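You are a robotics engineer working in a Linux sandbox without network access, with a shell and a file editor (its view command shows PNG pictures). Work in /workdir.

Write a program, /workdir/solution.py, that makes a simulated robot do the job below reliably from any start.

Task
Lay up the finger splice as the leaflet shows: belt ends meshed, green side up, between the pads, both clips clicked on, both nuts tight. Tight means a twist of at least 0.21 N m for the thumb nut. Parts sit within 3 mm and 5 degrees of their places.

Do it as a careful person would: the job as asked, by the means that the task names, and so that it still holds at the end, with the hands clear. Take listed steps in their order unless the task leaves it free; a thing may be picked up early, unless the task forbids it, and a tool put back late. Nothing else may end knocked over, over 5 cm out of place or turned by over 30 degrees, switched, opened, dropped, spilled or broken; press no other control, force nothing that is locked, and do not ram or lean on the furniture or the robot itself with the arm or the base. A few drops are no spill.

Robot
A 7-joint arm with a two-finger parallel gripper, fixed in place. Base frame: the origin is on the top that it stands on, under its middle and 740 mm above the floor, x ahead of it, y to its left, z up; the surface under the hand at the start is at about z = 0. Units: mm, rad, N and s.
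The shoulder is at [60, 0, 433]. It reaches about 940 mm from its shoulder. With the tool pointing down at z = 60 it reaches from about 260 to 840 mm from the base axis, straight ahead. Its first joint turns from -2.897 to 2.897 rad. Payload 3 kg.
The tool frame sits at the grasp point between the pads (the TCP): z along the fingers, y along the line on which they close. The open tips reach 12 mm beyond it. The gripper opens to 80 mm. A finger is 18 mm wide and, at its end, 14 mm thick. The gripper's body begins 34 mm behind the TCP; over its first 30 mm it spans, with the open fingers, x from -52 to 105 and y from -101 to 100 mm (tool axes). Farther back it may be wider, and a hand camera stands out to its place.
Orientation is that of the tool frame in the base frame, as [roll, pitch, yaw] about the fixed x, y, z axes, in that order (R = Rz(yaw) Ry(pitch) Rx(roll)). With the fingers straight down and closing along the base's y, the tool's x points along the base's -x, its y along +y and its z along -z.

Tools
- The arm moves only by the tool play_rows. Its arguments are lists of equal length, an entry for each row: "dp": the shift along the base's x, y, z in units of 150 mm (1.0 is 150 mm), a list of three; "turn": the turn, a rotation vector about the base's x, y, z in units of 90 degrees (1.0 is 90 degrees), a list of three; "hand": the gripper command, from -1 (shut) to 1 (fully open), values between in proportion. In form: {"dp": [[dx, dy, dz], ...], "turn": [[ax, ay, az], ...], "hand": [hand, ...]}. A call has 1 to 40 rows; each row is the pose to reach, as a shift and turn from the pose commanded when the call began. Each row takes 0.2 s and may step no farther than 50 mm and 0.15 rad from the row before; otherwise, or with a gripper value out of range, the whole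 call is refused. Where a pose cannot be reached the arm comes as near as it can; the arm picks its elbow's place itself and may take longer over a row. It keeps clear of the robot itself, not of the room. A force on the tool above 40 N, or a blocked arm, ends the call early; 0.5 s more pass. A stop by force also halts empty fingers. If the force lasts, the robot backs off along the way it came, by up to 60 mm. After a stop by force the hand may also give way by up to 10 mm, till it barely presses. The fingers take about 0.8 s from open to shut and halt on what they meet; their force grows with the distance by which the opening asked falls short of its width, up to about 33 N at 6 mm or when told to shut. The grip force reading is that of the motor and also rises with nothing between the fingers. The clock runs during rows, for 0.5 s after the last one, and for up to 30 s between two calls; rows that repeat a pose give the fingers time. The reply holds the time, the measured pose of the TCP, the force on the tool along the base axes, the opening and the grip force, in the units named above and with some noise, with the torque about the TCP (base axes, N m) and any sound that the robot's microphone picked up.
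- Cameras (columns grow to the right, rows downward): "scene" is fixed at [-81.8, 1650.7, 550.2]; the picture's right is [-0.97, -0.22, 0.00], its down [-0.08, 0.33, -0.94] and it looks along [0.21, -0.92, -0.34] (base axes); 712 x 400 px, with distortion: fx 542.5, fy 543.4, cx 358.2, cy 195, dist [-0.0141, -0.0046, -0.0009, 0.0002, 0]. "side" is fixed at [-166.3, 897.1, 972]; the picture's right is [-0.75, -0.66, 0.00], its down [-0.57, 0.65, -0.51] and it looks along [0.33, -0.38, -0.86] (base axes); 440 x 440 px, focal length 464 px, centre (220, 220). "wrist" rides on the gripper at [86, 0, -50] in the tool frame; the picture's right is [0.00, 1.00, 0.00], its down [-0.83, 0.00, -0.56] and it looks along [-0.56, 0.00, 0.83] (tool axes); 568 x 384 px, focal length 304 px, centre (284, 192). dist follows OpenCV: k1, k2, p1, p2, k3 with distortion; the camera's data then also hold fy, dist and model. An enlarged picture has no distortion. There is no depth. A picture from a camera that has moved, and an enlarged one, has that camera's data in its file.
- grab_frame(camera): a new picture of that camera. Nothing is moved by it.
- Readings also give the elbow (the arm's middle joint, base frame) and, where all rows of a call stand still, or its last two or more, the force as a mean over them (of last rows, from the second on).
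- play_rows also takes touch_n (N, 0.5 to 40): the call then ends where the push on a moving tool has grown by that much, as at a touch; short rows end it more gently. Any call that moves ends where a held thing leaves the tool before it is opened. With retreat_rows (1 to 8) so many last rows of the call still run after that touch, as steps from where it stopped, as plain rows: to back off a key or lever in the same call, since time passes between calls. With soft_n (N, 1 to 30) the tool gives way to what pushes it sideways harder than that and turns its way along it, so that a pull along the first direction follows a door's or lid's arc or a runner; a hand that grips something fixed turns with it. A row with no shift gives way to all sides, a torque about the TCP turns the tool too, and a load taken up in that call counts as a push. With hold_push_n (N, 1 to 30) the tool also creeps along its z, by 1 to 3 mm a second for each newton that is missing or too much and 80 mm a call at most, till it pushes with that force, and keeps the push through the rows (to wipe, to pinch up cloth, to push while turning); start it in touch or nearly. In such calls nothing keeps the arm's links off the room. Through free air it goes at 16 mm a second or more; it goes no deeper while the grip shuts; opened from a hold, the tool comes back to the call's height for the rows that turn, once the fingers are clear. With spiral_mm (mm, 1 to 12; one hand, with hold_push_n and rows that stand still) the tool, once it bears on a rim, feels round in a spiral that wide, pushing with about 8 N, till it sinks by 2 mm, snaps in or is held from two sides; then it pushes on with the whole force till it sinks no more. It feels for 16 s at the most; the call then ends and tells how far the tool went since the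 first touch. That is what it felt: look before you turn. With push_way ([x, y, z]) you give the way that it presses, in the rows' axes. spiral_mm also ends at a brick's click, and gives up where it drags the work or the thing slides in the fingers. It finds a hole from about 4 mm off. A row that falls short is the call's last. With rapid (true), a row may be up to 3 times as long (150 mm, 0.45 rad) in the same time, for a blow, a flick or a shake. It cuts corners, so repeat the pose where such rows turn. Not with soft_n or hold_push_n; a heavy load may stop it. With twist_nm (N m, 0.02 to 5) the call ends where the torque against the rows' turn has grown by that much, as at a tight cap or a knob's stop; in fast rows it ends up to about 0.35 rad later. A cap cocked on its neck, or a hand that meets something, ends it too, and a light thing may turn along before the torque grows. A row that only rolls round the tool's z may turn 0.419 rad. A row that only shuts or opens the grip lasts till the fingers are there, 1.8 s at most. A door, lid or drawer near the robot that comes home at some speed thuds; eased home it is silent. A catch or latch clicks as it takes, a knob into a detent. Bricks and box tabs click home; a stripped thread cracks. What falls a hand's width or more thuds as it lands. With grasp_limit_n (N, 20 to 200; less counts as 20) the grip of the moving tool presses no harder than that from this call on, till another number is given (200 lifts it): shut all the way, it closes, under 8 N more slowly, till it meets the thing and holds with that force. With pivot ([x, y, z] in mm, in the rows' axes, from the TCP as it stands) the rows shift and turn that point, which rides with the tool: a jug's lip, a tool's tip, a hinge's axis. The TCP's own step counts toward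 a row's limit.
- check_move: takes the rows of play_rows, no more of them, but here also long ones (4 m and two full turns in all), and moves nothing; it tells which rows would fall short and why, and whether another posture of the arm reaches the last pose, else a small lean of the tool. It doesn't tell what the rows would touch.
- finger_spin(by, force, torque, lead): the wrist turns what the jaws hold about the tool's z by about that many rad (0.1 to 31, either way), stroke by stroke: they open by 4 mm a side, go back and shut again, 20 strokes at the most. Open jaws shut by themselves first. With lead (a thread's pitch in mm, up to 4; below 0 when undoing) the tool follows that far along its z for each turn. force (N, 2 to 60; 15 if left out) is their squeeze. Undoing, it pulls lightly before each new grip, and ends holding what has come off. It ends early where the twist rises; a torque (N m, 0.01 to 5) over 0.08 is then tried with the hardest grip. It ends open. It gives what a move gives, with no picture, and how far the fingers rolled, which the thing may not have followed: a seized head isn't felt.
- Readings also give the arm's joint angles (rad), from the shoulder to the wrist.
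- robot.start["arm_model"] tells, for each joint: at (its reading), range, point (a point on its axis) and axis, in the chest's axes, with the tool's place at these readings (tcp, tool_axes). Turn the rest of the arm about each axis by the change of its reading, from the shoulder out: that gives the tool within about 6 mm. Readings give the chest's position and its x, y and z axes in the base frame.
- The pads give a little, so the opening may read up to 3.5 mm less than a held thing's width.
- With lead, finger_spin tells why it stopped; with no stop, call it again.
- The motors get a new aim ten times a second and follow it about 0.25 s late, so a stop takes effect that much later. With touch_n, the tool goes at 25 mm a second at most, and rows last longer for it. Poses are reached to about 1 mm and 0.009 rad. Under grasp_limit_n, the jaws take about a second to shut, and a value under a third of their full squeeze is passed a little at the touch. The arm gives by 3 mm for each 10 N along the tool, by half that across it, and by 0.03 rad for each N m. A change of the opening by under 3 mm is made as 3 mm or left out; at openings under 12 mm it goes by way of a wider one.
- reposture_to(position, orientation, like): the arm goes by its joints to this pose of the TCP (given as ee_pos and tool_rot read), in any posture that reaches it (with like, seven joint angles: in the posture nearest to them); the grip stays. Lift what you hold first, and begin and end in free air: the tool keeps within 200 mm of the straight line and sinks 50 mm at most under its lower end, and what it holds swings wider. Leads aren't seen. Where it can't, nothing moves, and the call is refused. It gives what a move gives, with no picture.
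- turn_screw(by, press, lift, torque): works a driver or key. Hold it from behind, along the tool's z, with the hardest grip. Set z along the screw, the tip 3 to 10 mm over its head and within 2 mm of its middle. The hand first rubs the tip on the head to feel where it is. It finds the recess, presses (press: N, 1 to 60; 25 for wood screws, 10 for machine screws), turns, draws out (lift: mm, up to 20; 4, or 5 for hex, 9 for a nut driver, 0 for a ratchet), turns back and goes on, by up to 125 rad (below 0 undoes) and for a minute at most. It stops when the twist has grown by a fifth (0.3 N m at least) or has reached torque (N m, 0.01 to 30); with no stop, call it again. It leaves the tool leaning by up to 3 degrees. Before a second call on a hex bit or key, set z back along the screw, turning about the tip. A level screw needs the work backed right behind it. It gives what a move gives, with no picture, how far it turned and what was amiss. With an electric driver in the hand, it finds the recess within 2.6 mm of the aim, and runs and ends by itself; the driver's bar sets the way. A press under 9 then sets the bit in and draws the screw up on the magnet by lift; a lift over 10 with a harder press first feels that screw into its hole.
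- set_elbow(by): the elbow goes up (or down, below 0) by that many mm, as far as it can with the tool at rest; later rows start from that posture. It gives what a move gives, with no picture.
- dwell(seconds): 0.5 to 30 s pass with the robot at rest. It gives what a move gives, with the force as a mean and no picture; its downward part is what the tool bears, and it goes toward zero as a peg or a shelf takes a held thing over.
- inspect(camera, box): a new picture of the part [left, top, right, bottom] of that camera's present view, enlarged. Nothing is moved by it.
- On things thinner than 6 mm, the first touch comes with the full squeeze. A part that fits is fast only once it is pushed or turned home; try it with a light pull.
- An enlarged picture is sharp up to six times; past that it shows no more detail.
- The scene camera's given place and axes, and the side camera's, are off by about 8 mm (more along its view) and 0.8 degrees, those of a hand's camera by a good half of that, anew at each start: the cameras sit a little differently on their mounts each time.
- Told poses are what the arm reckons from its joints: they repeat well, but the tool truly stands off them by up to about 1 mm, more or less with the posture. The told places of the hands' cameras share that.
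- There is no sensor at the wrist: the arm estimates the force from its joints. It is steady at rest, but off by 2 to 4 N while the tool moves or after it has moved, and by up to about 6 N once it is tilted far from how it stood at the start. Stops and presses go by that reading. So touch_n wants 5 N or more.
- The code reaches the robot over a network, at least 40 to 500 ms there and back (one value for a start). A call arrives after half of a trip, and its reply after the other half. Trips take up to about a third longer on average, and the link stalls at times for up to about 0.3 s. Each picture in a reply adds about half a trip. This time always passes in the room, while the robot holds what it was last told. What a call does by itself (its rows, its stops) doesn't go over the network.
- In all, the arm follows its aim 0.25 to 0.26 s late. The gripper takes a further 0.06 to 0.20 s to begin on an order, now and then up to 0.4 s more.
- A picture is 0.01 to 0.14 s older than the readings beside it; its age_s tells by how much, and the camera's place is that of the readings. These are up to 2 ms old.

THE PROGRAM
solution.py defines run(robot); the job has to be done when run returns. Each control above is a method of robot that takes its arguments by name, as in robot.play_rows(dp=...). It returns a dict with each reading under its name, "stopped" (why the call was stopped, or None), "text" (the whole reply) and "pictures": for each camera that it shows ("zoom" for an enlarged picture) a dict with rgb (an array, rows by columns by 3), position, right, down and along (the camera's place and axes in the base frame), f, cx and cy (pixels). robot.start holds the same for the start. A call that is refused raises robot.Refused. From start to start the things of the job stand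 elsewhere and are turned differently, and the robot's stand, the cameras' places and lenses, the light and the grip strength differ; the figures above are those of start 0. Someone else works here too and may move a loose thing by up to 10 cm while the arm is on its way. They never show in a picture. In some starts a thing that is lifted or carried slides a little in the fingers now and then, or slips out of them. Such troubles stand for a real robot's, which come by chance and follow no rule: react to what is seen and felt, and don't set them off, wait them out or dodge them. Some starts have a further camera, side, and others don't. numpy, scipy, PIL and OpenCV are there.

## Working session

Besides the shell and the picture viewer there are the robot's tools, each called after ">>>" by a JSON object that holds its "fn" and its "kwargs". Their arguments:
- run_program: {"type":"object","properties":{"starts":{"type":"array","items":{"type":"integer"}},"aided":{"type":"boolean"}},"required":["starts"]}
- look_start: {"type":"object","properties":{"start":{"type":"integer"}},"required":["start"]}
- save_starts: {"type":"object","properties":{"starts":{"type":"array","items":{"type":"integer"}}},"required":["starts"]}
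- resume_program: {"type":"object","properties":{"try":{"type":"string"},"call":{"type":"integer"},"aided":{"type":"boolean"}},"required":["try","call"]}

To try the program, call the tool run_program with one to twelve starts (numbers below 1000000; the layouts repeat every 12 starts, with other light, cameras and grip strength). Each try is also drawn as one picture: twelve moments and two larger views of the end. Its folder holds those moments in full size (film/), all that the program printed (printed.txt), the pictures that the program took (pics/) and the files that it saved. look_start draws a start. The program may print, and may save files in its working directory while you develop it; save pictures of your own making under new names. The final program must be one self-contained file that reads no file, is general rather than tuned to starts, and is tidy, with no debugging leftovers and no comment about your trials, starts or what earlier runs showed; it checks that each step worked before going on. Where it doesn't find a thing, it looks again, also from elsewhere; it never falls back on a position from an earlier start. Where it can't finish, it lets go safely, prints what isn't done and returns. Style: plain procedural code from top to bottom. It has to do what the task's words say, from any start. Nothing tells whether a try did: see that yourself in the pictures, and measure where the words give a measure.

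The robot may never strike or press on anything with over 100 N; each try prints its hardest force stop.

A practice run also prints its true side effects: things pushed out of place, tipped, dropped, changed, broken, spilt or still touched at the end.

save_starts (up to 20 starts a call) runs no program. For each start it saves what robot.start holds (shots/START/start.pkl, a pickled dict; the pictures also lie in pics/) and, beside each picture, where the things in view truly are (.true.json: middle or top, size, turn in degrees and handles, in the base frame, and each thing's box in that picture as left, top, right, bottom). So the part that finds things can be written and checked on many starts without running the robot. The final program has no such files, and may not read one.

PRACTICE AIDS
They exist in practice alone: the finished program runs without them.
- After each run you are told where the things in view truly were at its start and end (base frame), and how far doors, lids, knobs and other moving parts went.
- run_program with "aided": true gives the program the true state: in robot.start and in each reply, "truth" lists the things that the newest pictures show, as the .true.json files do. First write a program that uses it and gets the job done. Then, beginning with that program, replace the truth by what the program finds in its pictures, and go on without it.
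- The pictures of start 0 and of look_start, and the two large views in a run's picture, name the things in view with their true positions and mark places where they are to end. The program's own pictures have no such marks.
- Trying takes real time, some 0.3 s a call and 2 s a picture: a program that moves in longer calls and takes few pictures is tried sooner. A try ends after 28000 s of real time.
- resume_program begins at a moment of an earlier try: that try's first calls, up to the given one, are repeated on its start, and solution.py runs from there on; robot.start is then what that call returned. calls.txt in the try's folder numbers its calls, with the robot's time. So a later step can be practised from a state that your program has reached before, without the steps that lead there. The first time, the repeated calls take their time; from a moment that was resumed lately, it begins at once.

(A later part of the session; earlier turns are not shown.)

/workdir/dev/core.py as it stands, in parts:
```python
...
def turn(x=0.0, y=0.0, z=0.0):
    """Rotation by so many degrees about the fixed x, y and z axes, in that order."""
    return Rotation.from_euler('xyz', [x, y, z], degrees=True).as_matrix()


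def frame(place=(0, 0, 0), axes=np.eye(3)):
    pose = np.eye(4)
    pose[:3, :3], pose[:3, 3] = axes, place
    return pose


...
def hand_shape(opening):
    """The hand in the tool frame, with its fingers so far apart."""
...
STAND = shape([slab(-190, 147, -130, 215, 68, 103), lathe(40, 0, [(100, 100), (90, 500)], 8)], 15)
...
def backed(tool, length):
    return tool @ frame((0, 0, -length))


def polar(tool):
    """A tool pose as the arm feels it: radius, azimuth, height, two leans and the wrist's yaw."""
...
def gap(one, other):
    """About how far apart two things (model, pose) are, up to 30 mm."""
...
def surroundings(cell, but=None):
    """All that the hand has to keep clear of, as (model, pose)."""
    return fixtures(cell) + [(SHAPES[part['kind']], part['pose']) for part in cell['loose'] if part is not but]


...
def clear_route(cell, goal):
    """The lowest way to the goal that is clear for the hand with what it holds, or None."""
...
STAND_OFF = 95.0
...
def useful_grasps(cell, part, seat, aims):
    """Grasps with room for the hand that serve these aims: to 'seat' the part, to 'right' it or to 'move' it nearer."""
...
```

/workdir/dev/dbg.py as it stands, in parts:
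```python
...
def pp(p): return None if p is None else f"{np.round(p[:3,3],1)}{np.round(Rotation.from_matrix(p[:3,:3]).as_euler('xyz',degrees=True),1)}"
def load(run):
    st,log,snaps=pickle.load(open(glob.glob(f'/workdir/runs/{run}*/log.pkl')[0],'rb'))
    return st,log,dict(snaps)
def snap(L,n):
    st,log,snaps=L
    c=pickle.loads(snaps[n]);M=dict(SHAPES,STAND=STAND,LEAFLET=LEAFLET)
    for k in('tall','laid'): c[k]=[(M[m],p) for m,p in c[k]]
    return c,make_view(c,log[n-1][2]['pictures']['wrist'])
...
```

```bash
cd /workdir; cat dev/tr.sh dev/trf.sh; for s in 24 25 26 27 28 29 30 31 32 33 34 35; do echo -n "$s: "; grep fit_part runs/026_start$s/trace.txt | sed -E 's/\[([0-9]+) .*=== ([a-z]+).*/\2@\1/' | tr '\n' ' '; echo; done; grep -n "STEP 5" runs/026_start24/trace.txt; sed -n '/STEP 5/,$p' runs/026_start24/trace.txt | cut -c1-200 | head -70
```

```text
#!/bin/bash
# tr.sh RUN [from] [to] [width]: short trace
f=$(ls /workdir/runs/$1*/trace.txt | head -1)
sed -n "${2:-1},${3:-60}p" $f | sed -E 's/ +/ /g; s/\[ /[/g; s/ time: [0-9.]+ \| ee_pos: \[[^]]*\]//; s/ \| ft_torque: \[[^]]*\]//; s/ \| grasp_force: [0-9.]+//; s/choose_grasp/cg/; s/look_again/la/; s/check_hold/ch/; s/local_jig/lj/' | cut -c1-${4:-170}
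#!/bin/bash
# trf.sh RUN from to width [pattern to drop]
mkdir -p /workdir/runs/tmp; grep -v -E "${5:-choose_grasp|local_jig|TOUCH|STEP}" $(ls /workdir/runs/$1*/trace.txt | head -1) | sed 's/stopped in row [0-9]*: the force on the tool changed.*/TOUCH/' > /workdir/runs/tmp/trace.txt; /workdir/dev/tr.sh tmp $2 $3 $4
24: pad@60 belt@78 belt@97 clip@120 clip@154 
25: pad@42 belt@60 belt@85 clip@135 clip@210 pad@229 plate@247 nut@287 nut@350 
26: pad@55 belt@75 belt@106 clip@143 clip@191 pad@210 plate@228 nut@278 nut@346 
27: pad@60 belt@78 belt@97 clip@148 clip@199 pad@232 plate@250 nut@286 nut@340 
28: pad@87 belt@105 belt@124 clip@172 clip@244 pad@262 plate@280 nut@339 nut@375 
29: pad@108 belt@132 belt@151 clip@204 clip@256 pad@301 plate@319 nut@359 nut@476 
30: pad@66 belt@104 belt@123 clip@143 clip@175 pad@196 plate@215 nut@282 
31: pad@45 belt@63 belt@82 clip@105 clip@233 pad@269 plate@287 nut@334 nut@373 
32: pad@43 belt@61 belt@80 clip@101 clip@137 pad@173 plate@204 nut@248 nut@301 
33: pad@58 belt@76 belt@153 clip@175 clip@226 pad@244 plate@262 nut@298 nut@342 
34: pad@72 belt@90 belt@109 clip@185 clip@237 pad@255 plate@273 nut@312 nut@362 
35: pad@44 belt@62 belt@93 clip@116 clip@194 pad@213 plate@233 nut@272 nut@328 
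72:[154 277s] STEP 5 pad
[154 277s] STEP 5 pad
[155 277s] choose_grasp pad polar [285.99  74.66  17.24   1.98   4.59 156.66] w 56 open 61 cost 2.2 final True 
[157 284s] look_again True [130.8 267.9   5.2][  0.1  -0.  141.1] 
[158 284s] choose_grasp pad polar [271.42  75.74  19.74  15.92  34.6  -24.69] w 56 open 61 cost 5.0 final False 
[159 284s] choose_grasp pad polar [271.42  75.74  19.74  15.92  34.6  -24.69] w 56 open 61 cost 5.0 final False 
[162 295s] look_again True [130.9 268.2   5.1][  0.   -0.  140.9] 
[162 295s] choose_grasp pad None 
[162 295s] choose_grasp pad None 
[166 305s] find_near pad near [130.88 268.24   5.13] -> [130.9 268.2   5.4][  0.   -0.1 -39. ] in jig [-181.3   99.2    5.5][   0.    -0.1 -129.1] off [235.52  30.58] 
[167 305s] choose_grasp pad polar [271.72  75.74  19.94  15.77  34.56 -24.74] w 56 open 61 cost 5.0 final False 
[169 311s] look_again True [130.9 268.3   5.2][ -0.4  -0.1 -39. ] 
[169 311s] choose_grasp pad None 
[169 311s] choose_grasp pad None 
[173 321s] find_near pad near [130.94 268.35   5.23] -> [130.7 268.    5.9][ -0.1  -0.1 -39. ] in jig [-181.5   99.4    6. ][  -0.1   -0.1 -129.2] off [235.71  30.11] 
[174 321s] choose_grasp pad polar [285.42  74.48  17.41  -0.07   0.11 156.47] w 56 open 61 cost 2.8 final True 
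[177 330s] look_again True [130.9 268.    5.7][ -0.7  -0.2 -39.1] 
[177 330s] choose_grasp pad None 
[177 330s] choose_grasp pad None 
[182 344s] find_near pad near [130.89 268.     5.73] -> [130.7 267.9   6. ][  0.4   0.2 141. ] in jig [-181.6   99.4    6. ][ 0.4  0.2 50.9] off [235.82  30.24] 
[183 344s] choose_grasp pad polar [271.55  75.75  20.52  15.92  34.98 -24.84] w 56 open 61 cost 5.0 final False 
[185 350s] look_again True [131.  268.1   5.4][  0.7   0.2 140.9] 
[185 350s] choose_grasp pad None 
[185 350s] choose_grasp pad None 
[189 361s] find_near pad near [130.96 268.13   5.43] -> [130.8 268.2   5.2][ -0.2   0.1 -38.9] in jig [-181.3   99.3    5.3][  -0.2    0.1 -129. ] off [235.61  30.87] 
[189 361s] choose_grasp pad None 
[193 370s] find_near pad near [130.78 268.17   5.23] -> [130.8 268.1   5.4][  0.1   0.3 -39. ] in jig [-181.4   99.3    5.4][   0.1    0.3 -129.1] off [235.62  30.74] 
[193 370s] choose_grasp pad None 
[197 379s] find_near pad near [130.8  268.12   5.37] -> [130.9 268.3   5.7][ -0.    0.1 -39. ] in jig [-181.2   99.2    5.8][  -0.     0.1 -129.2] off [235.41  30.27] 
[198 379s] choose_grasp pad polar [285.7   74.46  17.22   0.07   0.01 156.5 ] w 56 open 61 cost 2.8 final True 
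[201 389s] look_again True [131.  268.2   5.7][ -0.7   0.1 -39.1] 
[201 389s] choose_grasp pad None 
[201 389s] choose_grasp pad None 
[203 400s]   ! play_rows out of reach, approached as far as the arm can: row 4 (row 4: the arm would meet the robot's body; short by 17.0 mm and 0.0 rad) [-2.6, 1.3, 0.6]
[203 400s] travel FAILED to [213.8 235.  214. ][-180.   -18.  -104.8] at [222.9 248.9 213.7][ 179.8  -17.9 -104.9] 
[204 401s]   ! play_rows out of reach, approached as far as the arm can: row 2 (row 2: the arm would meet the robot's body; short by 30.0 mm and 0.0 rad) [-1.5, 0.6, 0.6]
[204 401s] travel FAILED to [ 39.8 281.1 214. ][-180.   -18.  -104.8] at [222.1 252.4 213.5][ 179.8  -17.9 -104.8] 
[205 403s]   ! play_rows out of reach, approached as far as the arm can: row 3 (row 3: the arm would meet the robot's body; short by 9.0 mm and 0.14 rad) [-1.4, 0.6, 0.1]
[205 403s] travel FAILED to [ 66.9 371.9 194.7][180.    5.   75.2] at [220.5 254.7 213.4][ 179.4  -17.6 -102.2] 
[213 421s] find_near pad near [131.05 268.17   5.71] -> [131.2 268.1   4.8][173.2  -1.  141.1] in jig [-181.4   98.9    4.9][173.2  -1.   51. ] off [235.8   33.95] 
[213 421s] choose_grasp pad None 
[217 429s] find_near pad near [131.16 268.05   4.85] -> [130.6 268.    5.4][  0.1   0.1 141.1] in jig [-181.5   99.5    5.5][ 0.1  0.1 51. ] off [235.85  30.57] 
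[218 429s] choose_grasp pad polar [285.41  74.51  16.93  -0.01   0.12 156.59] w 56 open 61 cost 2.8 final True 
[221 439s] look_again True [130.8 268.1   5.1][  0.9   0.2 141. ] 
[221 439s] choose_grasp pad None 
[221 439s] choose_grasp pad None 
[226 453s] find_near pad near [130.83 268.07   5.1 ] -> [130.7 267.8   6.2][-179.6    0.2  141. ] in jig [-181.7   99.4    6.3][-179.6    0.2   50.9] off [235.91  29.96] 
[227 453s] choose_grasp pad polar [271.45  75.74  20.75  15.93  34.92 -24.79] w 56 open 61 cost 5.0 final False 
[229 459s] look_again True [131.2 268.    5.8][-179.4   -0.5  141.1] 
[229 459s] choose_grasp pad None 
[229 459s] choose_grasp pad None 
[233 470s] find_near pad near [131.18 268.05   5.83] -> [130.9 268.1   5.6][ -0.  -0. -39.] in jig [-181.4   99.2    5.6][  -0.1   -0.  -129.1] off [235.57  30.42] 
[233 470s] choose_grasp pad None 
[237 479s] find_near pad near [130.94 268.08   5.56] -> [131.1 268.1   5.6][ -0.1   0.1 141. ] in jig [-181.4   99.     5.6][-0.1  0.1 50.9] off [235.42  30.47] 
[238 479s] choose_grasp pad polar [285.64  74.41  17.07  -0.1   -0.05 156.61] w 56 open 61 cost 2.9 final True 
[241 489s] look_again True [131.1 268.3   5.3][  1.1  -0.1 141.1] 
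[241 489s] choose_grasp pad None 
[241 489s] choose_grasp pad None 
[243 501s]   ! play_rows out of reach, approached as far as the arm can: row 4 (row 4: the arm would meet the robot's body; short by 17.0 mm and 0.0 rad) [-2.4, 1.7, 0.9]
[243 501s] travel FAILED to [213.9 235.1 214. ][-180.   -18.  -104.9] at [223.4 248.8 213.9][ 179.9  -18.2 -104.8] 
[244 502s]   ! play_rows out of reach, approached as far as the arm can: row 2 (row 2: the arm would meet the robot's body; short by 30.0 mm and 0.0 rad) [-1.9, 0.4, 1.0]
[244 502s] travel FAILED to [ 39.9 281.2 214. ][-180.   -18.  -104.9] at [221.8 252.2 214. ][ 179.9  -18.2 -104.7] 
[245 503s]   ! play_rows out of reach, approached as far as the arm can: row 3 (row 3: the arm would meet the robot's body; short by 8.0 mm and 0.14 rad) [-1.4, 0.0, 1.0]
[245 503s] travel FAILED to [ 67.1 372.1 194.7][180.    5.   75.1] at [220.2 255.  213.6][ 179.1  -17.7 -101.7] 
[253 521s] find_near pad near [131.14 268.3    5.31] -> [131.2 268.3   4.2][ -0.4  -0.4 141.2] in jig [-181.2   98.9    4.3][-0.4 -0.4 51.1] off [235.43  32.09] 
[253 521s] choose_grasp pad None 
[257 530s] find_near pad near [131.15 268.3    4.2 ] -> [130.9 268.    5.5][  0.1   0.2 141. ] in jig [-181.5   99.2    5.6][ 0.1  0.2 50.8] off [235.64  30.55] 
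[258 530s] choose_grasp pad polar [271.58  75.74  20.05  15.77  34.64 -24.87] w 56 open 61 cost 5.0 final False 
[260 536s] look_again True [131.1 268.    5.4][  0.5  -0.3 141. ] 
[260 536s] choose_grasp pad None 
[260 536s] choose_grasp pad None 
```

```bash
cd /workdir; sed -n '/STEP 8/,$p' runs/026_start30/trace.txt | cut -c1-220 | head -70; grep survey runs/026_start30/trace.txt | cut -c1-900
```

```text
[282 626s] STEP 8 nut
[283 626s] choose_grasp nut polar [281.55 -48.97  16.5   -0.02   0.01  72.65] w 29.5 open 52 cost 1.1 final True 
[285 630s] look_again True [ 244.5 -212.9    9. ][ -0.    0.  -13.7] 
[286 630s] choose_grasp nut polar [281.72 -49.09  16.54  -0.01   0.01  65.38] w 29.5 open 52 cost 1.1 final True 
[289 636s] grip True opening 29.2 held [ 0.2 -0.1  8. ][ 179.8   -0.  -149.6] 
[291 638s] check_hold True [-0.7  0.3  8. ][ 179.7   -0.  -149.6] sup 0.84 
[293 640s]   ! play_rows stopped in row 9: the held thing left the tool; the commanded pose is now the measured one [0.9, -0.6, -0.2]
[307 666s] find_near nut near [376.6 -42.   88.6] -> None 
[312 674s] search nut 
[312 674s] choose_grasp nut None 
[316 681s] find_near nut near [960.56 138.12  15.  ] -> [961.2 138.4  14.4][  90.4   77.  -157. ] in jig [ 427.5 -351.7   13.9][ 90.4  77.  157.9] off [586.02  71.19] 
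[316 681s] choose_grasp nut None 
[320 688s] find_near nut near [961.18 138.45  14.35] -> [961.3 138.4  14.8][  80.8   88.2 -167.1] in jig [ 427.6 -351.9   14.3][ 80.9  88.1 148. ] off [586.18  70.71] 
[320 688s] choose_grasp nut None 
[324 695s] find_near nut near [961.35 138.43  14.78] -> [961.4 137.9  14.4][  89.9   78.1 -158.6] in jig [ 427.3 -352.3   14. ][ 89.9  78.  156.4] off [586.21  71.07] 
[324 695s] choose_grasp nut None 
[328 702s] find_near nut near [961.42 137.88  14.45] -> [961.7 138.2  14.8][ 118.6   89.  -128.2] in jig [ 427.7 -352.3   14.3][ 117.2   89.  -174.7] off [586.6   70.82] 
[328 702s] choose_grasp nut None 
[332 709s] find_near nut near [961.74 138.19  14.79] -> [961.6 138.3  15. ][ 105.3   88.4 -142.2] in jig [ 427.7 -352.2   14.5][104.7  88.3 172.2] off [586.49  70.62] 
[332 709s] choose_grasp nut None 
[336 715s] find_near nut near [961.65 138.31  14.98] -> [961.4 138.1  15. ][-83.8  87.6  28.4] in jig [ 427.5 -352.1   14.5][-83.5  87.6 -16.3] off [586.26  70.46] 
[336 715s] choose_grasp nut None 
[340 722s] find_near nut near [961.44 138.15  15.03] -> [961.4 138.3  14.3][ 107.3   87.7 -139.2] in jig [ 427.6 -352.    13.9][106.8  87.7 175.4] off [586.29  71.3 ] 
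[340 722s] choose_grasp nut None 
[344 728s] find_near nut near [961.42 138.27  14.34] -> [961.6 138.3  14.8][  89.    68.2 -158.5] in jig [ 427.7 -352.1   14.3][ 89.   68.2 156.5] off [586.45  70.58] 
[344 728s] choose_grasp nut None 
[348 735s] find_near nut near [961.62 138.29  14.8 ] -> [961.3 137.9  15.5][  90.7  -16.4 -157.6] in jig [ 427.3 -352.2   15. ][ 90.7 -16.5 157.4] off [586.18  70.18] 
[348 735s] choose_grasp nut None 
[352 742s] find_near nut near [961.35 137.93  15.45] -> [961.6 138.3  15. ][  90.2   63.4 -156.6] in jig [ 427.7 -352.1   14.5][ 90.1  63.4 158.4] off [586.44  70.54] 
[352 742s] choose_grasp nut None 
[356 748s] find_near nut near [961.58 138.25  14.99] -> [961.6 138.2  15.1][  90.5   -9.7 -158. ] in jig [ 427.6 -352.2   14.6][ 90.5  -9.7 157. ] off [586.4  70.5] 
[356 748s] choose_grasp nut None 
[360 755s] find_near nut near [961.58 138.19  15.06] -> [961.6 138.4  15. ][-93.8  88.5  19.4] in jig [ 427.7 -352.    14.5][-93.6  88.6 -25.5] off [586.42  70.54] 
[360 755s] choose_grasp nut None 
[364 761s] find_near nut near [961.56 138.39  15.01] -> [961.6 138.2  15.3][ 126.6   88.2 -118.4] in jig [ 427.7 -352.2   14.8][ 125.6   88.2 -164.4] off [586.55  70.41] 
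[364 761s] choose_grasp nut None 
[368 768s] find_near nut near [961.63 138.24  15.29] -> [961.6 138.3  15. ][-101.3   88.6   11.7] in jig [ 427.7 -352.1   14.5][-101.4   88.6  -33.4] off [586.44  70.58] 
[368 768s] choose_grasp nut None 
[372 774s] find_near nut near [961.58 138.3   15.  ] -> [962.3 138.5  13.9][-95.4  79.3  18. ] in jig [ 428.3 -352.5   13.5][-95.4  79.4 -26.9] off [587.17  71.72] 
[24 40s] survey jig [410.2  84.8   0.1][-0. -0. 45.] mount [ 89.5  -3.4 -55.4][-34.1  -0.4  90.2] pad[190.6  22.8   5.1][ 0.   0.  60.7] pad[ 142.9 -133.7    5. ][-0.   0.  68.5] belt[628.4 286.5  16.5][  -0.     0.  -154.2] belt[609.2 357.4   2.5][   0.   -0. -154.] clip[576.6  97.8  14.5][ 0.   0.  22.1] clip[679.7 124.7   9. ][-162.6   90.   -55.2] plate[462.8 -50.5   6. ][   0.    0. -150.] nut[  98.  -221.6    9. ][0.  0.  1.3] nut[ 244.3 -213.2    9. ][-0.   0.   0.2] (13.3s)
```

```bash
cd /workdir; cat src/e_plan.py; for s in 24 25 26 27 28 29 30 31 32 33 34 35; do echo "--$s"; grep -E "left the tool|find_near|search|grip False|look_again False|check_hold False|is_seated False|FAILED|REFUSED" runs/026_start$s/trace.txt | sed -E 's/ +/ /g' | cut -c1-130 | head -9; done
```

```text
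# ---------------------------------------------------------------- choosing a grasp

# Where the fingers may take a part: the point between the pads, the part's axis along which they close,
# the width there, and a cost. Grips that cost 10 or more only serve to move a part, not to lay it in.
GRIPS = {
    'pad': [((0, y, 0), 0, 56, abs(y) / 5) for y in (0, -9, 9)] + [((x, 0, 0), 1, 40, 10 + abs(x) / 10) for x in (0, -16, 16)],
    'belt': [((x, 0, 0), 1, 40, abs(x + 6) / 20) for x in (-6, 9, 23, -25)] + [((x, 0, 0), 1, 40, 12) for x in (38, -62)],
    'clip': [((0, 0, 9.5), 1, 34, 0), ((0, 0, 11.5), 1, 34, 1), ((0, 0, 13.5), 1, 34, 12), ((0, 0, -4), 1, 72, 13), ((0, 0, 7.5), 0, 18, 10)]
            + [((0, y, 0), 2, 29, 10 + abs(y) / 10) for y in (0, -9, 9)] + [((0, y, -4), 2, 9, 13) for y in (-29, 29)]
            + [((0, y, -4), 0, 17.4, 13) for y in (-29, 29)],
    'plate': [((0, y, 0), 0, 50, abs(y) / 8) for y in (0, -18, 18)] + [((0, y, 0), 0, 50, 12) for y in (-40, 40)],
    'nut': [((0, 0, 3), 1, 29.5, 0), ((0, 0, 7), 1, 29.5, 11)],
}
# The turns that leave a part looking the same.
SYMMETRIES = {
    'pad': [turn(x=x, z=z) for x in (0, 180) for z in (0, 180)],
    'belt': [turn()],
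    'clip': [turn(z=z) for z in (0, 180)],
    'plate': [turn(x=x, z=z) for x in (0, 180) for z in (0, 180)],
    'nut': [turn(z=z) for z in range(0, 360, 30)],
}
# How far the finger tips stay above a part's underside, and the most the hand may lean when it lays the part in.
TIP_HEIGHT = {'pad': 4.5, 'belt': -3.5, 'clip': 2.0, 'plate': 2.5, 'nut': 3.5}
LEAN = {'pad': 12, 'belt': 22, 'clip': 12, 'plate': 12, 'nut': 3}
PITCHES = (0, 5, 10, 15, 20, 25, 30, 33, -5, -10, -20, -30, -38, -45, -52, -55)
STAND_OFF = 95.0


def lean(pose):
    return np.degrees(np.arccos(min(1.0, abs(pose[2, 2]))))


def grasps(kind, pose):
    """All ways to take a part as it lies that the arm may reach, as dicts; the cheapest first."""
    upright = np.abs(pose[2, :3]).argmax()
    down = -pose[:3, upright] * np.sign(pose[2, upright])
    depths = carry(pose, SHAPES[kind]['corners']) @ down
    tip_heights = [max(TIP_HEIGHT[kind], (1.2 if kind == 'belt' else 2.0) - underside(kind, pose))]
    tip_heights += [min(tip_heights[0] + 5, np.ptp(depths) - 3.6)] if underside(kind, pose) > 3 else []
    spins = SYMMETRIES[kind] if kind == 'nut' else (turn(), -turn())
    result = []
    for (point, axis, width, cost), spin, tip_height in itertools.product(GRIPS[kind], spins, tip_heights):
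        closing = pose[:3, :3] @ spin[:, axis]
        for pitch in PITCHES if abs(closing @ down) < 0.3 else ():
            across = np.cross(closing, down) / norm(np.cross(closing, down))
            axes = np.c_[across, closing, np.cross(across, closing)] @ turn(y=-pitch)
            place = carry(pose, point) - 4.5 * axes[:, 2]
            tips = carry(frame(place, axes), [(-9, 0, 12), (9, 0, 12)])
            tool = frame(place - down * max(0, (tips @ down).max() - depths.max() + tip_height), axes)
            result.append(dict(tool=tool, width=width, final=cost < 10,
                               cost=cost + abs(pitch) / 12 + tip_height - tip_heights[0] + strain(tool)))
    return sorted((grasp for grasp in result if grasp['cost'] < np.inf), key=lambda grasp: grasp['cost'])


def way_out(tool):
    """The poses by which a gripped part is lifted off and drawn back along the fingers."""
    return [raised(tool, 8), raised(backed(tool, min(STAND_OFF, 50 / abs(tool[2, 2]))), 8)]


def roomy_opening(cell, part, grasp):
    """The widest of a few openings with which the hand can come down on this grasp and leave again, or None."""
    things, own = surroundings(cell, part), (SHAPES[part['kind']], part['pose'])
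    if gap((hand_shape(round(grasp['width']) + 3), grasp['tool']), own) < 0.3:
        return None
    tools = [backed(grasp['tool'], back) for back in (0, 15, 40, STAND_OFF)] + way_out(grasp['tool'])
    for spare in (22, 14, 8, 5):
        opening = min(80, round(grasp['width']) + spare)
        if all(is_clear((hand_shape(opening), tool), things, min(1.5, spare / 8)) for tool in tools):
            return opening
    return None


def seated_tools(cell, kind, seat, held, width, margin):
    """The tool poses that put a part, held so, in its seat without the hand meeting anything; easiest first."""
    tools = [cell['jig'] @ seat @ frame(axes=symmetry) @ inv(held) for symmetry in SYMMETRIES[kind]]
    tools = sorted((tool for tool in tools if tool[2, 2] < 0 and lean(tool) < LEAN[kind] and strain(tool) < np.inf),
                   key=lambda tool: strain(tool) + abs(polar(tool)[5] - 45) / 200)
    hand = hand_shape(round(width) + 2)
    return (tool for tool in tools if is_clear((hand, tool), fixtures(cell), margin))


def is_bare(cell, place):
    """Whether the pictures show bare bench around this place."""
    ring = place + np.array([(r * np.cos(a), r * np.sin(a), 0) for r in (20, 45, 70) for a in np.arange(12) * np.pi / 6])
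    for view in cell['views']:
        pixels = project(view, ring)
        if in_picture(view, pixels).all():
            colours = sample(view['rgb'], pixels[None])[0] / cell['white']
            if np.mean((colours.min(1) > 0.55) & (np.ptp(colours, axis=1) < 0.12)) > 0.95:
                return True
    return False


def spare_places(cell):
    """Places on the bench beside the jig where a part can be set down and taken anew."""
    places = [carry(cell['jig'], (x, y, 0)) * (1, 1, 0) for y in (185, 145, -150) for x in (20, 90, -50, 160, -120)]
    return [place for place in places if 370 < norm(place[:2] - SHOULDER[:2]) < 700 and is_bare(cell, place)]


def resting_tools(cell, part, held, width, axes):
    """Tool poses that set a held part down on a spare place, turned so but for its yaw; easiest first.

    Where the hand would meet the bench first, the part may be let go a little above it.
    """
    kind = part['kind']
    things = surroundings(cell, part)
    resting = [frame((0, 0, -underside(kind, frame(axes=axes))), turn(z=yaw) @ axes) for yaw in range(0, 360, 30)]
    hand = hand_shape(min(80, round(width) + 14))
    drop = max(0, 1.1 - carry(resting[0] @ inv(held), hand['corners'])[:, 2].min())
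    for place in cell['spare'] if drop < (1.5 if kind == 'clip' else 9) else ():
        poses = sorted((raised(frame(place), drop) @ pose for pose in resting), key=lambda pose: abs(polar(pose @ inv(held))[5] - 45))
        for pose in poses[:8]:
            tool = pose @ inv(held)
            if strain(tool) < 1 and is_clear((SHAPES[kind], raised(pose, 2)), things, 28) and is_clear((hand, tool), things, 8):
                yield tool


def ways_to_rest(kind, pose, tool):
    """How a part taken with this tool pose may rest on the bench: its axes where a quarter turn rights it, and as it lies."""
    level = np.abs(pose[2, :3]).argmax()
    flat = Rotation.align_vectors([(0, 0, 1)], [pose[:3, level] * np.sign(pose[2, level])])[0].as_matrix()
    closing = flat @ tool[:3, 1] * (1, 1, 0)
    axes = flat @ pose[:3, :3]
    uprightness = abs if kind in ('pad', 'plate') else float
    turned = [Rotation.from_rotvec(closing / norm(closing) * angle).as_matrix() @ axes for angle in (np.pi / 2, -np.pi / 2)]
    return [way for way in turned if kind != 'belt' and uprightness(way[2, 2]) > uprightness(axes[2, 2]) + 0.9], [axes]


def useful_grasps(cell, part, seat, aims):
    """Grasps with room for the hand that serve these aims: to 'seat' the part, to 'right' it or to 'move' it nearer."""
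    kind, pose = part['kind'], part['pose']
    options = grasps(kind, pose)
    for aim in aims:
        for grasp in options if aim == 'seat' else sorted(options, key=lambda grasp: grasp['cost'] - 10 * (not grasp['final'])):
            held = inv(grasp['tool']) @ pose
            if aim == 'seat':
                goals = seated_tools(cell, kind, seat, held, grasp['width'], 0.3) if grasp['final'] else ()
            else:
                ways = ways_to_rest(kind, pose, grasp['tool'])[aim == 'move']
                goals = (tool for axes in ways for tool in resting_tools(cell, part, held, grasp['width'], axes))
            if 'opening' not in grasp and any(True for _ in goals):
                grasp['opening'] = roomy_opening(cell, part, grasp)
                if grasp['opening']:
                    yield dict(grasp, final=aim == 'seat')


def choose_grasp(cell, part, seat, tried):
    """The best useful grasp that is in reach and has not failed before, or None."""
    for grasp in itertools.islice(useful_grasps(cell, part, seat, ('seat', 'right', 'move')), 60):
        tool = grasp['tool']
        if all(apart(tool, other) > 4 for other in tried) and in_reach(cell, backed(tool, STAND_OFF), backed(tool, -4)):
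            return grasp
    return None
--24
[129 232s] grip False opening 56.4 held 
[133 241s] find_near clip near [363.38 693.7 14.57] -> [438.6 653.7 14.7][ -0.3 0. 107. ] in jig [ 203.6 -209.3 14.7][-0.2 0. 16.9
[166 305s] find_near pad near [130.88 268.24 5.13] -> [130.9 268.2 5.4][ 0. -0.1 -39. ] in jig [-181.3 99.2 5.5][ 0. -0.1 -129.1] 
[173 321s] find_near pad near [130.94 268.35 5.23] -> [130.7 268. 5.9][ -0.1 -0.1 -39. ] in jig [-181.5 99.4 6. ][ -0.1 -0.1 -129.
[182 344s] find_near pad near [130.89 268. 5.73] -> [130.7 267.9 6. ][ 0.4 0.2 141. ] in jig [-181.6 99.4 6. ][ 0.4 0.2 50.9] off 
[189 361s] find_near pad near [130.96 268.13 5.43] -> [130.8 268.2 5.2][ -0.2 0.1 -38.9] in jig [-181.3 99.3 5.3][ -0.2 0.1 -129. 
[193 370s] find_near pad near [130.78 268.17 5.23] -> [130.8 268.1 5.4][ 0.1 0.3 -39. ] in jig [-181.4 99.3 5.4][ 0.1 0.3 -129.1] 
[197 379s] find_near pad near [130.8 268.12 5.37] -> [130.9 268.3 5.7][ -0. 0.1 -39. ] in jig [-181.2 99.2 5.8][ -0. 0.1 -129.2] o
[203 400s] travel FAILED to [213.8 235. 214. ][-180. -18. -104.8] at [222.9 248.9 213.7][ 179.8 -17.9 -104.9] 
--25
[174 332s] ! play_rows stopped in row 5: the held thing left the tool; the commanded pose is now the measured one [0.7, 1.1, 0.2]
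[178 338s] find_near clip near [396.1 261.5 96.2] -> [382. 322.2 12.1][ 0.3 0.2 -109. ] in jig [ -2. 138.6 13.1][ 0.1 0.1 -154.1] 
[187 355s] grip False opening 55.9 held 
[191 361s] find_near clip near [382.52 322.29 12.51] -> [381.7 324.9 12.5][-1. -0.1 71.3] in jig [ -0.3 140.7 13.4][-0.8 0.1 26.2]
[295 715s] ! play_rows stopped in row 5: the held thing left the tool; the commanded pose is now the measured one [1.6, 0.3, -0.3]
[299 721s] find_near nut near [415.4 -88. 61.8] -> [415.8 -86.1 8.1][ 0.5 -0.9 -1.7] in jig [-267.5 -173.5 9.5][ 0.4 -0.6 -46.8] o
[310 737s] ! play_rows stopped in row 6: the held thing left the tool; the commanded pose is now the measured one [0.9, -0.9, 0.2]
[314 743s] find_near nut near [462.6 41. 83.6] -> [454. -10.9 8.1][ 0.3 -1.4 2.6] in jig [-187.2 -147.5 9.3][ 0.2 -1.2 -42.6] off 
--26
[302 665s] find_near nut near [ 319.62 -135.88 9.02] -> [ 319.7 -136.1 9.4][ 0.8 -0.3 -4.5] in jig [-320.2 -92. 8.9][ 0.8 -0.3 -49
--27
--28
[34 79s] ! play_rows stopped in row 7: the held thing left the tool; the commanded pose is now the measured one [0.0, 0.4, -0.3]
[39 89s] find_near pad near [ 264.2 -145.3 76.1] -> [ 261.3 -143.8 5.4][ 0.8 -0.3 68.4] in jig [-266.8 -56.4 5.1][ 0.8 -0.3 23.4] 
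[49 113s] grip False opening 78.0 held 
[54 124s] find_near pad near [ 261.15 -143.73 5.33] -> [ 355.2 -176. 5.8][ 0.5 -0.4 71.4] in jig [-223.2 -145.6 5.4][ 0.5 -0.4 26.
--29
[88 171s] find_near pad near [480.73 155.58 20.73] -> None (3.1s)
[265 480s] ! play_rows stopped in row 5: the held thing left the tool; the commanded pose is now the measured one [-0.9, -1.2, 0.0
[269 486s] find_near pad near [211.8 24.9 65. ] -> [197.5 28. 3.3][ -0.2 0.5 -14.6] in jig [-290.4 110.3 3.9][ -0.3 0.6 -59.7] off
[367 788s] ! play_rows stopped in row 6: the held thing left the tool; the commanded pose is now the measured one [-0.3, -0.6, -0.
[372 797s] find_near nut near [ 251.1 -142.9 71.5] -> [ 260.3 -125.2 14.9][-94. 68.6 -51.2] in jig [-354.4 -42.3 15.6][-94.2 68.6 
[376 804s] find_near nut near [ 260.27 -125.16 14.87] -> [ 260.1 -125.1 14.8][-86.1 63.8 -43.5] in jig [-354.5 -42.1 15.5][-86.2 6
[380 810s] find_near nut near [ 260.09 -125.06 14.77] -> [ 260.5 -125.2 14.5][-43.9 87. -1.2] in jig [-354.3 -42.5 15.2][-44.6 87.
[410 874s] ! play_rows stopped in row 13: the held thing left the tool; the commanded pose is now the measured one [2.5, 0.4, -0.5
[414 878s] find_near nut near [423.6 229.2 88.8] -> [415.9 240.5 8.8][ 0.8 -0.5 1.7] in jig [ 14.3 105.8 9.1][ 0.7 -0.4 -43.4] off
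--30
[33 70s] grip False opening 80.0 held 
[33 70s] find_near pad near [191.07 22.83 5.19] -> None 
[78 139s] ! play_rows stopped in row 1: the held thing left the tool; the commanded pose is now the measured one [0.7, 0.2, -0.8]
[78 139s] travel FAILED to [667.2 212.1 204.1][ 180. -18. -153.2] at [461.5 135.7 89.3][-179.6 0.4 -135.2] 
[84 149s] find_near belt near [635.1 290.4 80.9] -> [454.4 130. 25.8][ -6.8 1.9 -135.1] in jig [63.2 0.7 25.7][ -6.9 1.9 179.9] of
[178 299s] search pad 
[225 373s] ! play_rows stopped in row 15: the held thing left the tool; the commanded pose is now the measured one [0.8, -0.2, 0.1
[229 380s] find_near nut near [412.3 -41.9 99.6] -> [ 369.6 -168.9 12.7][ -0.1 44.9 175. ] in jig [-208.1 -150.7 12.7][ -0.1 44.8 
[293 640s] ! play_rows stopped in row 9: the held thing left the tool; the commanded pose is now the measured one [0.9, -0.6, -0.2
--31
[117 227s] find_near clip near [431.7 738.08 8.99] -> [431.6 738.8 8.1][ 12.7 89.2 -68.3] in jig [ 288.6 -201.5 7.8][ 11.8 89.1 -1
[122 237s] find_near clip near [431.57 738.81 8.08] -> [431.5 738.1 8.7][ 2.7 89.5 -78.1] in jig [ 288. -201.4 8.5][ 1.9 89.5 -168
[127 246s] find_near clip near [431.52 738.14 8.75] -> [431.2 737.8 9.1][ -8.1 89.6 -88.8] in jig [ 287.6 -201.1 8.9][ -8.1 89.6 -
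[136 267s] find_near clip near [431.42 738.13 8.7 ] -> [431.8 737.8 9. ][ 5.2 89.3 -75.7] in jig [ 287.6 -201.7 8.8][ 4.5 89.3 -16
[141 276s] find_near clip near [431.78 737.78 9.04] -> [431.2 736.7 9.8][ -49.5 89.5 -130. ] in jig [ 286.5 -201.1 9.5][-47. 89.5 
[150 297s] find_near clip near [431.78 738. 8.26] -> [431.6 738.3 8.6][ 5.2 89.4 -75.7] in jig [ 288.1 -201.5 8.4][ 4.5 89.3 -166.
[155 307s] find_near clip near [431.62 738.32 8.61] -> [431.4 737.8 8.9][ -27. 89.7 -107.7] in jig [ 287.7 -201.3 8.7][-24.7 89.7 
[164 328s] find_near clip near [431.52 738.06 8.63] -> [431.7 738.2 8.3][ -7.5 89.5 -88.2] in jig [ 288.1 -201.6 8. ][ -7.6 89.5 -
[169 338s] find_near clip near [431.67 738.23 8.29] -> [431.4 737.9 8.9][ 12.6 89.7 -68.2] in jig [ 287.8 -201.4 8.7][ 10.3 89.7 -
--32
[181 371s] ! play_rows stopped in row 5: the held thing left the tool; the commanded pose is now the measured one [-1.3, -0.1, 1.0
[185 377s] find_near plate near [508.2 108.5 58.5] -> [508. 107.3 5.1][ 0. -2.2 -104.6] in jig [-115.1 -153.2 4.9][ -0.1 -2.1 -149
--33
[134 247s] find_near belt near [ 383.9 -230.05 28.37] -> None 
[184 337s] grip False opening 56.2 held 
[189 351s] find_near clip near [ 713.99 -389.43 9.05] -> [ 677. -426.4 9.8][-6.3 85.9 49.5] in jig [ 226.9 -196.8 9.8][-5.9 85.8 4
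--34
[49 95s] grip False opening 77.9 held 
[53 101s] find_near pad near [363.02 300.15 5.15] -> [404.8 331.1 6.2][ 0.7 4.9 98. ] in jig [ 71.8 177. 6.5][ 0.7 4.8 52.5] off [
[149 269s] travel FAILED to [366.8 369.2 340. ][158.9 9.1 162.6] at [328.8 323.9 136.7][174.6 21.8 163.3] 
--35
[143 264s] ! play_rows stopped in row 17: the held thing left the tool; the commanded pose is now the measured one [-0.6, 1.7, 0.3
[147 272s] find_near clip near [487.7 -34.7 74.5] -> [440.1 -61.7 9.9][-176.8 86.8 110.8] in jig [ -9.7 168.8 9.7][-176.7 86.7 110
```

```bash
cd /workdir; cat dev/dbg.py; sed -n 60,180p src/a_geometry.py
```

```text
import sys,glob,pickle,time; sys.path.insert(0,'/workdir/dev')
import core
from core import *
import cam
np.set_printoptions(precision=2,suppress=True,linewidth=200)
U=core.U=np.r_[1,1,1,57.3,57.3,57.3]
core.log=lambda *a:None
def pp(p): return None if p is None else f"{np.round(p[:3,3],1)}{np.round(Rotation.from_matrix(p[:3,:3]).as_euler('xyz',degrees=True),1)}"
def load(run):
    st,log,snaps=pickle.load(open(glob.glob(f'/workdir/runs/{run}*/log.pkl')[0],'rb'))
    return st,log,dict(snaps)
def snap(L,n):
    st,log,snaps=L
    c=pickle.loads(snaps[n]);M=dict(SHAPES,STAND=STAND,LEAFLET=LEAFLET)
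    for k in('tall','laid'): c[k]=[(M[m],p) for m,p in c[k]]
    return c,make_view(c,log[n-1][2]['pictures']['wrist'])
def draw(v,things,k=1,box=None,others=()):
    im=cv2.resize(v['rgb'].astype(np.uint8),None,fx=k,fy=k,interpolation=cv2.INTER_CUBIC)
    for m,p in things:
        for u in project(v,visible_edges(m,p,v,others)[0])*k: im[int(u[1]):int(u[1])+1+(k>2),int(u[0]):int(u[0])+1+(k>2)]=(0,0,255) if m is not JIG else (255,0,255)
    if box: im=im[int(box[1]*k):int(box[3]*k),int(box[0]*k):int(box[2]*k)]
    return im
def show(ims,n=2,scale=1): cam.montage(ims,'/workdir/pics/m.png',n,scale)
    return (degrees + 180) % 360 - 180


# ---------------------------------------------------------------- solids

def slab(x0, x1, y0, y1, z0, z1, chamfer=0.0):
    corners = np.array(list(itertools.product((x0, x1), (y0, y1), (z0, z1))), float)
    if not chamfer:
        return corners
    inward = np.sign(corners.mean(0) - corners) * chamfer
    return np.concatenate([corners + inward * keep for keep in 1 - np.eye(3)])


def lathe(x, y, profile, sides=16):
    angles = np.arange(sides) * 2 * np.pi / sides
    return np.array([(x + r * np.cos(a), y + r * np.sin(a), z) for r, z in profile for a in angles])


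def extrude(axis, low, high, section):
    return np.array([np.insert(np.array(point, float), axis, end) for end in (low, high) for point in section])


def mirrored(solids, axis):
    return solids + [solid * np.where(np.arange(3) == axis, -1, 1) for solid in solids]


def face_planes(solid):
    planes = []
    for plane in ConvexHull(solid).equations:
        if not any(np.abs(plane - other).max() < 1e-4 for other in planes):
            planes.append(plane)
    return np.array(planes)


def distance(faces, points):
    """A lower bound of each point's distance from the solids with these faces; negative inside."""
    return np.min([(points @ planes[:, :3].T + planes[:, 3]).max(1) for planes in faces], axis=0)


def shape(solids, step, holes=()):
    """A model: its solids, their faces, and points along the edges with the two faces that meet there.

    A hole is (x, y, z, radius, facing) and adds a circle on a level face.
    """
    faces = [face_planes(solid) for solid in solids]
    rows = []
    for solid, planes in zip(solids, faces):
        on = np.abs(solid @ planes[:, :3].T + planes[:, 3]) < 1e-4
        for i, j in zip(*np.nonzero(np.triu(on.T.astype(int) @ on, 1) >= 2)):
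            first, last = solid[on[:, i] & on[:, j]][[0, -1]]
            length = norm(last - first)
            count = max(1, int(length / step))
            rows += [(first + (last - first) * (k + 0.5) / count, (last - first) / length, planes[i, :3], planes[j, :3])
                     for k in range(count)]
    rows = np.array(rows)
    point, _, one, other = rows.transpose(1, 0, 2)
    covered = np.minimum(distance(faces, point + 0.05 * (one - other)), distance(faces, point + 0.05 * (other - one)))
    rows = rows[(covered > 0) | (distance(faces, point + 0.05 * (one + other)) < 0)]
    for x, y, z, radius, facing in holes:
        rim = [(np.cos(a), np.sin(a)) for a in np.arange(20) * np.pi / 10]
        rows = np.r_[rows, [((x + radius * c, y + radius * s, z), (-s, c, 0), (0, 0, facing), (0, 0, 0)) for c, s in rim]]
    corners = np.concatenate(solids)
    return dict(solids=solids, faces=faces, corners=corners, points=rows[:, 0], tangents=rows[:, 1],
                normals=rows[:, 2:], middle=(corners.min(0) + corners.max(0)) / 2,
                radius=norm(corners.max(0) - corners.min(0)) / 2)


# ---------------------------------------------------------------- the things of the job

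def jig_solids():
    """The jig about the middle of its foot, with x along the belt."""
    wall = [(20.5, 16), (29.5, 16), (29.5, 37), (22.5, 37), (20.5, 34)]
    guide = [(20.5, 16), (32.5, 16), (32.5, 37), (22.5, 37), (20.5, 34)]
    end = mirrored([extrude(0, 106, 145, guide), lathe(122, 28, [(2.5, 37), (2.5, 43.2), (1.3, 45)], 8)], 1)
    end += [slab(145.5, 153, -32.5, 32.5, 16, 33, 1.2), slab(46, 145, -14, 14, 16, 26, 0.8),
            slab(28.5, 31.5, -20, 20, 16, 19)]
    side = [extrude(0, -28, 28, wall), lathe(0, 48, [(8, 16), (8, 39.5), (6.5, 41)]),
            lathe(0, 48, [(4, 41), (4, 64.9), (3, 66.4)])]
    return [slab(-175, 175, -66, 66, 0, 16, 2)] + mirrored(end, 0) + mirrored(side, 1)


def belt_solids():
    """A belt end with its three and a half fingers towards +x."""
    pitch = 40 / 3.5
    fingers = [[(47, y - pitch / 2), (47, y + pitch / 2), (79, y + 0.45), (79, y - 0.45)]
               for y in 20 - pitch * np.array([0.5, 1.5, 2.5])]
    fingers.append([(47, -20), (47, pitch / 2 - 20), (79, -19.55), (79, -20)])
    return [slab(-79, 47, -20, 20, -2.5, 2.5)] + [extrude(2, -2.5, 2.5, outline) for outline in fingers]


@functools.lru_cache(None)
def hand_shape(opening):
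    """The hand in the tool frame, with its fingers so far apart."""
    tip = slab(-9, 9, 0, 14, -5.5, 12)
    shank = np.r_[extrude(0, -9, 9, [(6, -5.5), (15, -5.5)]), extrude(0, -11, 11, [(14, -35), (33, -35)])]
    fingers = mirrored([solid + (0, opening / 2, 0) for solid in (tip, shank)], 1)
    body = extrude(1, -101, 101, [(-20, -34), (20, -34), (32, -75), (32, -100), (-32, -100), (-32, -75)])
    camera = extrude(1, -23, 23, [(96, -43), (106, -63), (89, -79), (30, -95), (30, -80), (76, -56)])
    wrist = [lathe(0, 0, [(46, -100), (46, -200)], 8), slab(-30, 30, -88, 0, -140, -105),
             lathe(0, 0, [(55, -150), (85, -175), (85, -250), (50, -265)], 8)]
    return shape(fingers + [body, camera, slab(-52, -30, -16, 16, -85, -47)] + wrist, 7)


JIG = shape(jig_solids(), 3)
JIG_FOOT = shape(jig_solids()[:1], 5)
LEAFLET = shape([extrude(0, -210, 210, [(92, 0), (-64, 265), (-96, 0)])], 10)
STAND = shape([slab(-190, 147, -130, 215, 68, 103), lathe(40, 0, [(100, 100), (90, 500)], 8)], 15)
SHAPES = {
    'pad': shape([slab(-28, 28, -20, 20, -5, 5, 1.5)], 1.5),
    'belt': shape(belt_solids(), 2),
    'clip': shape([slab(-8.6, 8.6, -18, 18, -14.5, -8.2, 1.1), slab(-8.8, 8.8, -35.7, 35.7, -8.2, 0.4),
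                   slab(-9, 9, -17, 17, 0.4, 14.5, 2.2)], 1.5,
                  [(0, y, z, 3, up) for y in (-28, 28) for z, up in ((-8.2, -1), (0.4, 1))]),
    'plate': shape([slab(-24.8, 24.8, -61.8, 61.8, -5.85, 5.85)], 2,
                   [(0, y, 5.85 * up, 4.75, up) for y in (-48, 48) for up in (-1, 1)]),
    'nut': shape([lathe(0, 0, [(14.6, -4), (14.6, 8.9)], 24), lathe(0, 0, [(9.6, -9), (9.6, -4)], 24)], 2,
                 [(0, 0, 8.9 * up, 4.35, up) for up in (-1, 1)]),
}
# The soft pad as it looks in a grip across its length, and across its width.
SQUEEZED_PAD = {56: shape([slab(-26.8, 26.8, -20.2, 20.2, -5, 5, 1.5)], 1.5),
                40: shape([slab(-28.2, 28.2, -18.8, 18.8, -5, 5, 1.5)], 1.5)}
```

View /workdir/runs/026_start24/film.png

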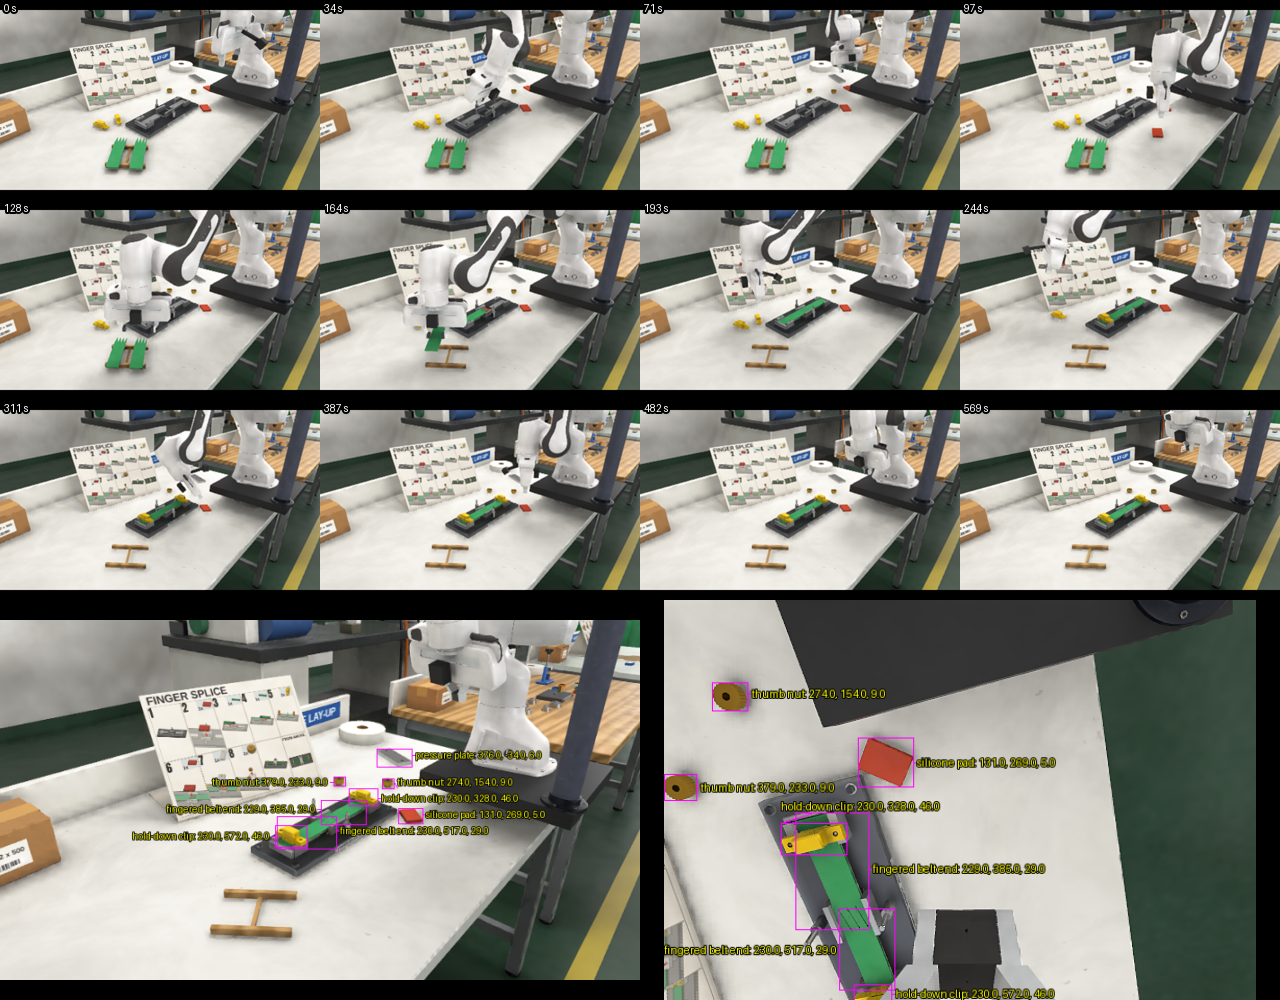

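```bash
cd /workdir; cat > /tmp/u1.py <<'E'
import sys; sys.path.insert(0,'/workdir/dev')
from dbg import *
L=load('026_start24')
c,v=snap(L,157)
part=[p for p in c['loose'] if p['kind']=='pad'][0]
print(pp(part['pose']), pp(c['aim']))
seat=frame((0,0,36))
for P in (part['pose'], frame((130.8,267.9,5.2),turn(x=.1,z=141.1)), frame((130.9,268.2,5.1),turn(z=140.9))):
    part['pose']=P
    print('---')
    for g in itertools.islice(useful_grasps(c,part,seat,('seat','right','move')),12):
        r=clear_route(c,backed(g['tool'],STAND_OFF))
        gs=[gap((hand_shape(g['opening']),backed(g['tool'],b)),(STAND,np.eye(4))) for b in (0,15,40,95)]
        print(polar(g['tool'])*[1,1,1,57.3,57.3,1],g['width'],g['opening'],round(g['cost'],1),g['final'],r is not None, np.round(gs,1))
print([ (gap((hand_shape(80),c['aim']),t)) for t in surroundings(c)])
for n in (155,158,159):
    print(n,L[1][n-1][0],L[1][n-1][2]['text'][:300])
E
python3 /tmp/u1.py
```

```text
[129.8 268.5   5. ][ -0.   -0.  141.3] [140.9 282.2 111.2][-180.     5.    51.3]
---
[285.99  74.66  17.24   1.98   4.59 156.66] 56 61 2.2 True True [11.7 12.7 12.9 29.4]
[286.35  74.63  17.88   3.96   9.18 156.69] 56 61 2.6 True True [12.9 17.1 17.1 30. ]
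[285.63  74.69  16.5    0.    -0.   156.63] 56 78 2.9 True True [ 6.2  6.2  9.9 22.5]
[271.72  75.97  19.49  15.85  34.54 -24.64] 56 64 5.0 False True [ 7.8 18.4 29.9 30. ]
---
[271.45  75.73  19.71  15.88  34.64 -24.63] 56 61 5.0 False True [ 8.  18.7 30.  30. ]
---
[30.0, np.float64(27.83001127246871), 30.0, 30.0, 30.0, 30.0, 30.0, 30.0, 30.0, 30.0, 30.0, 30.0]
155 check_move every row is in reach
158 check_move every row is in reach
159 check_move every row is in reach
```

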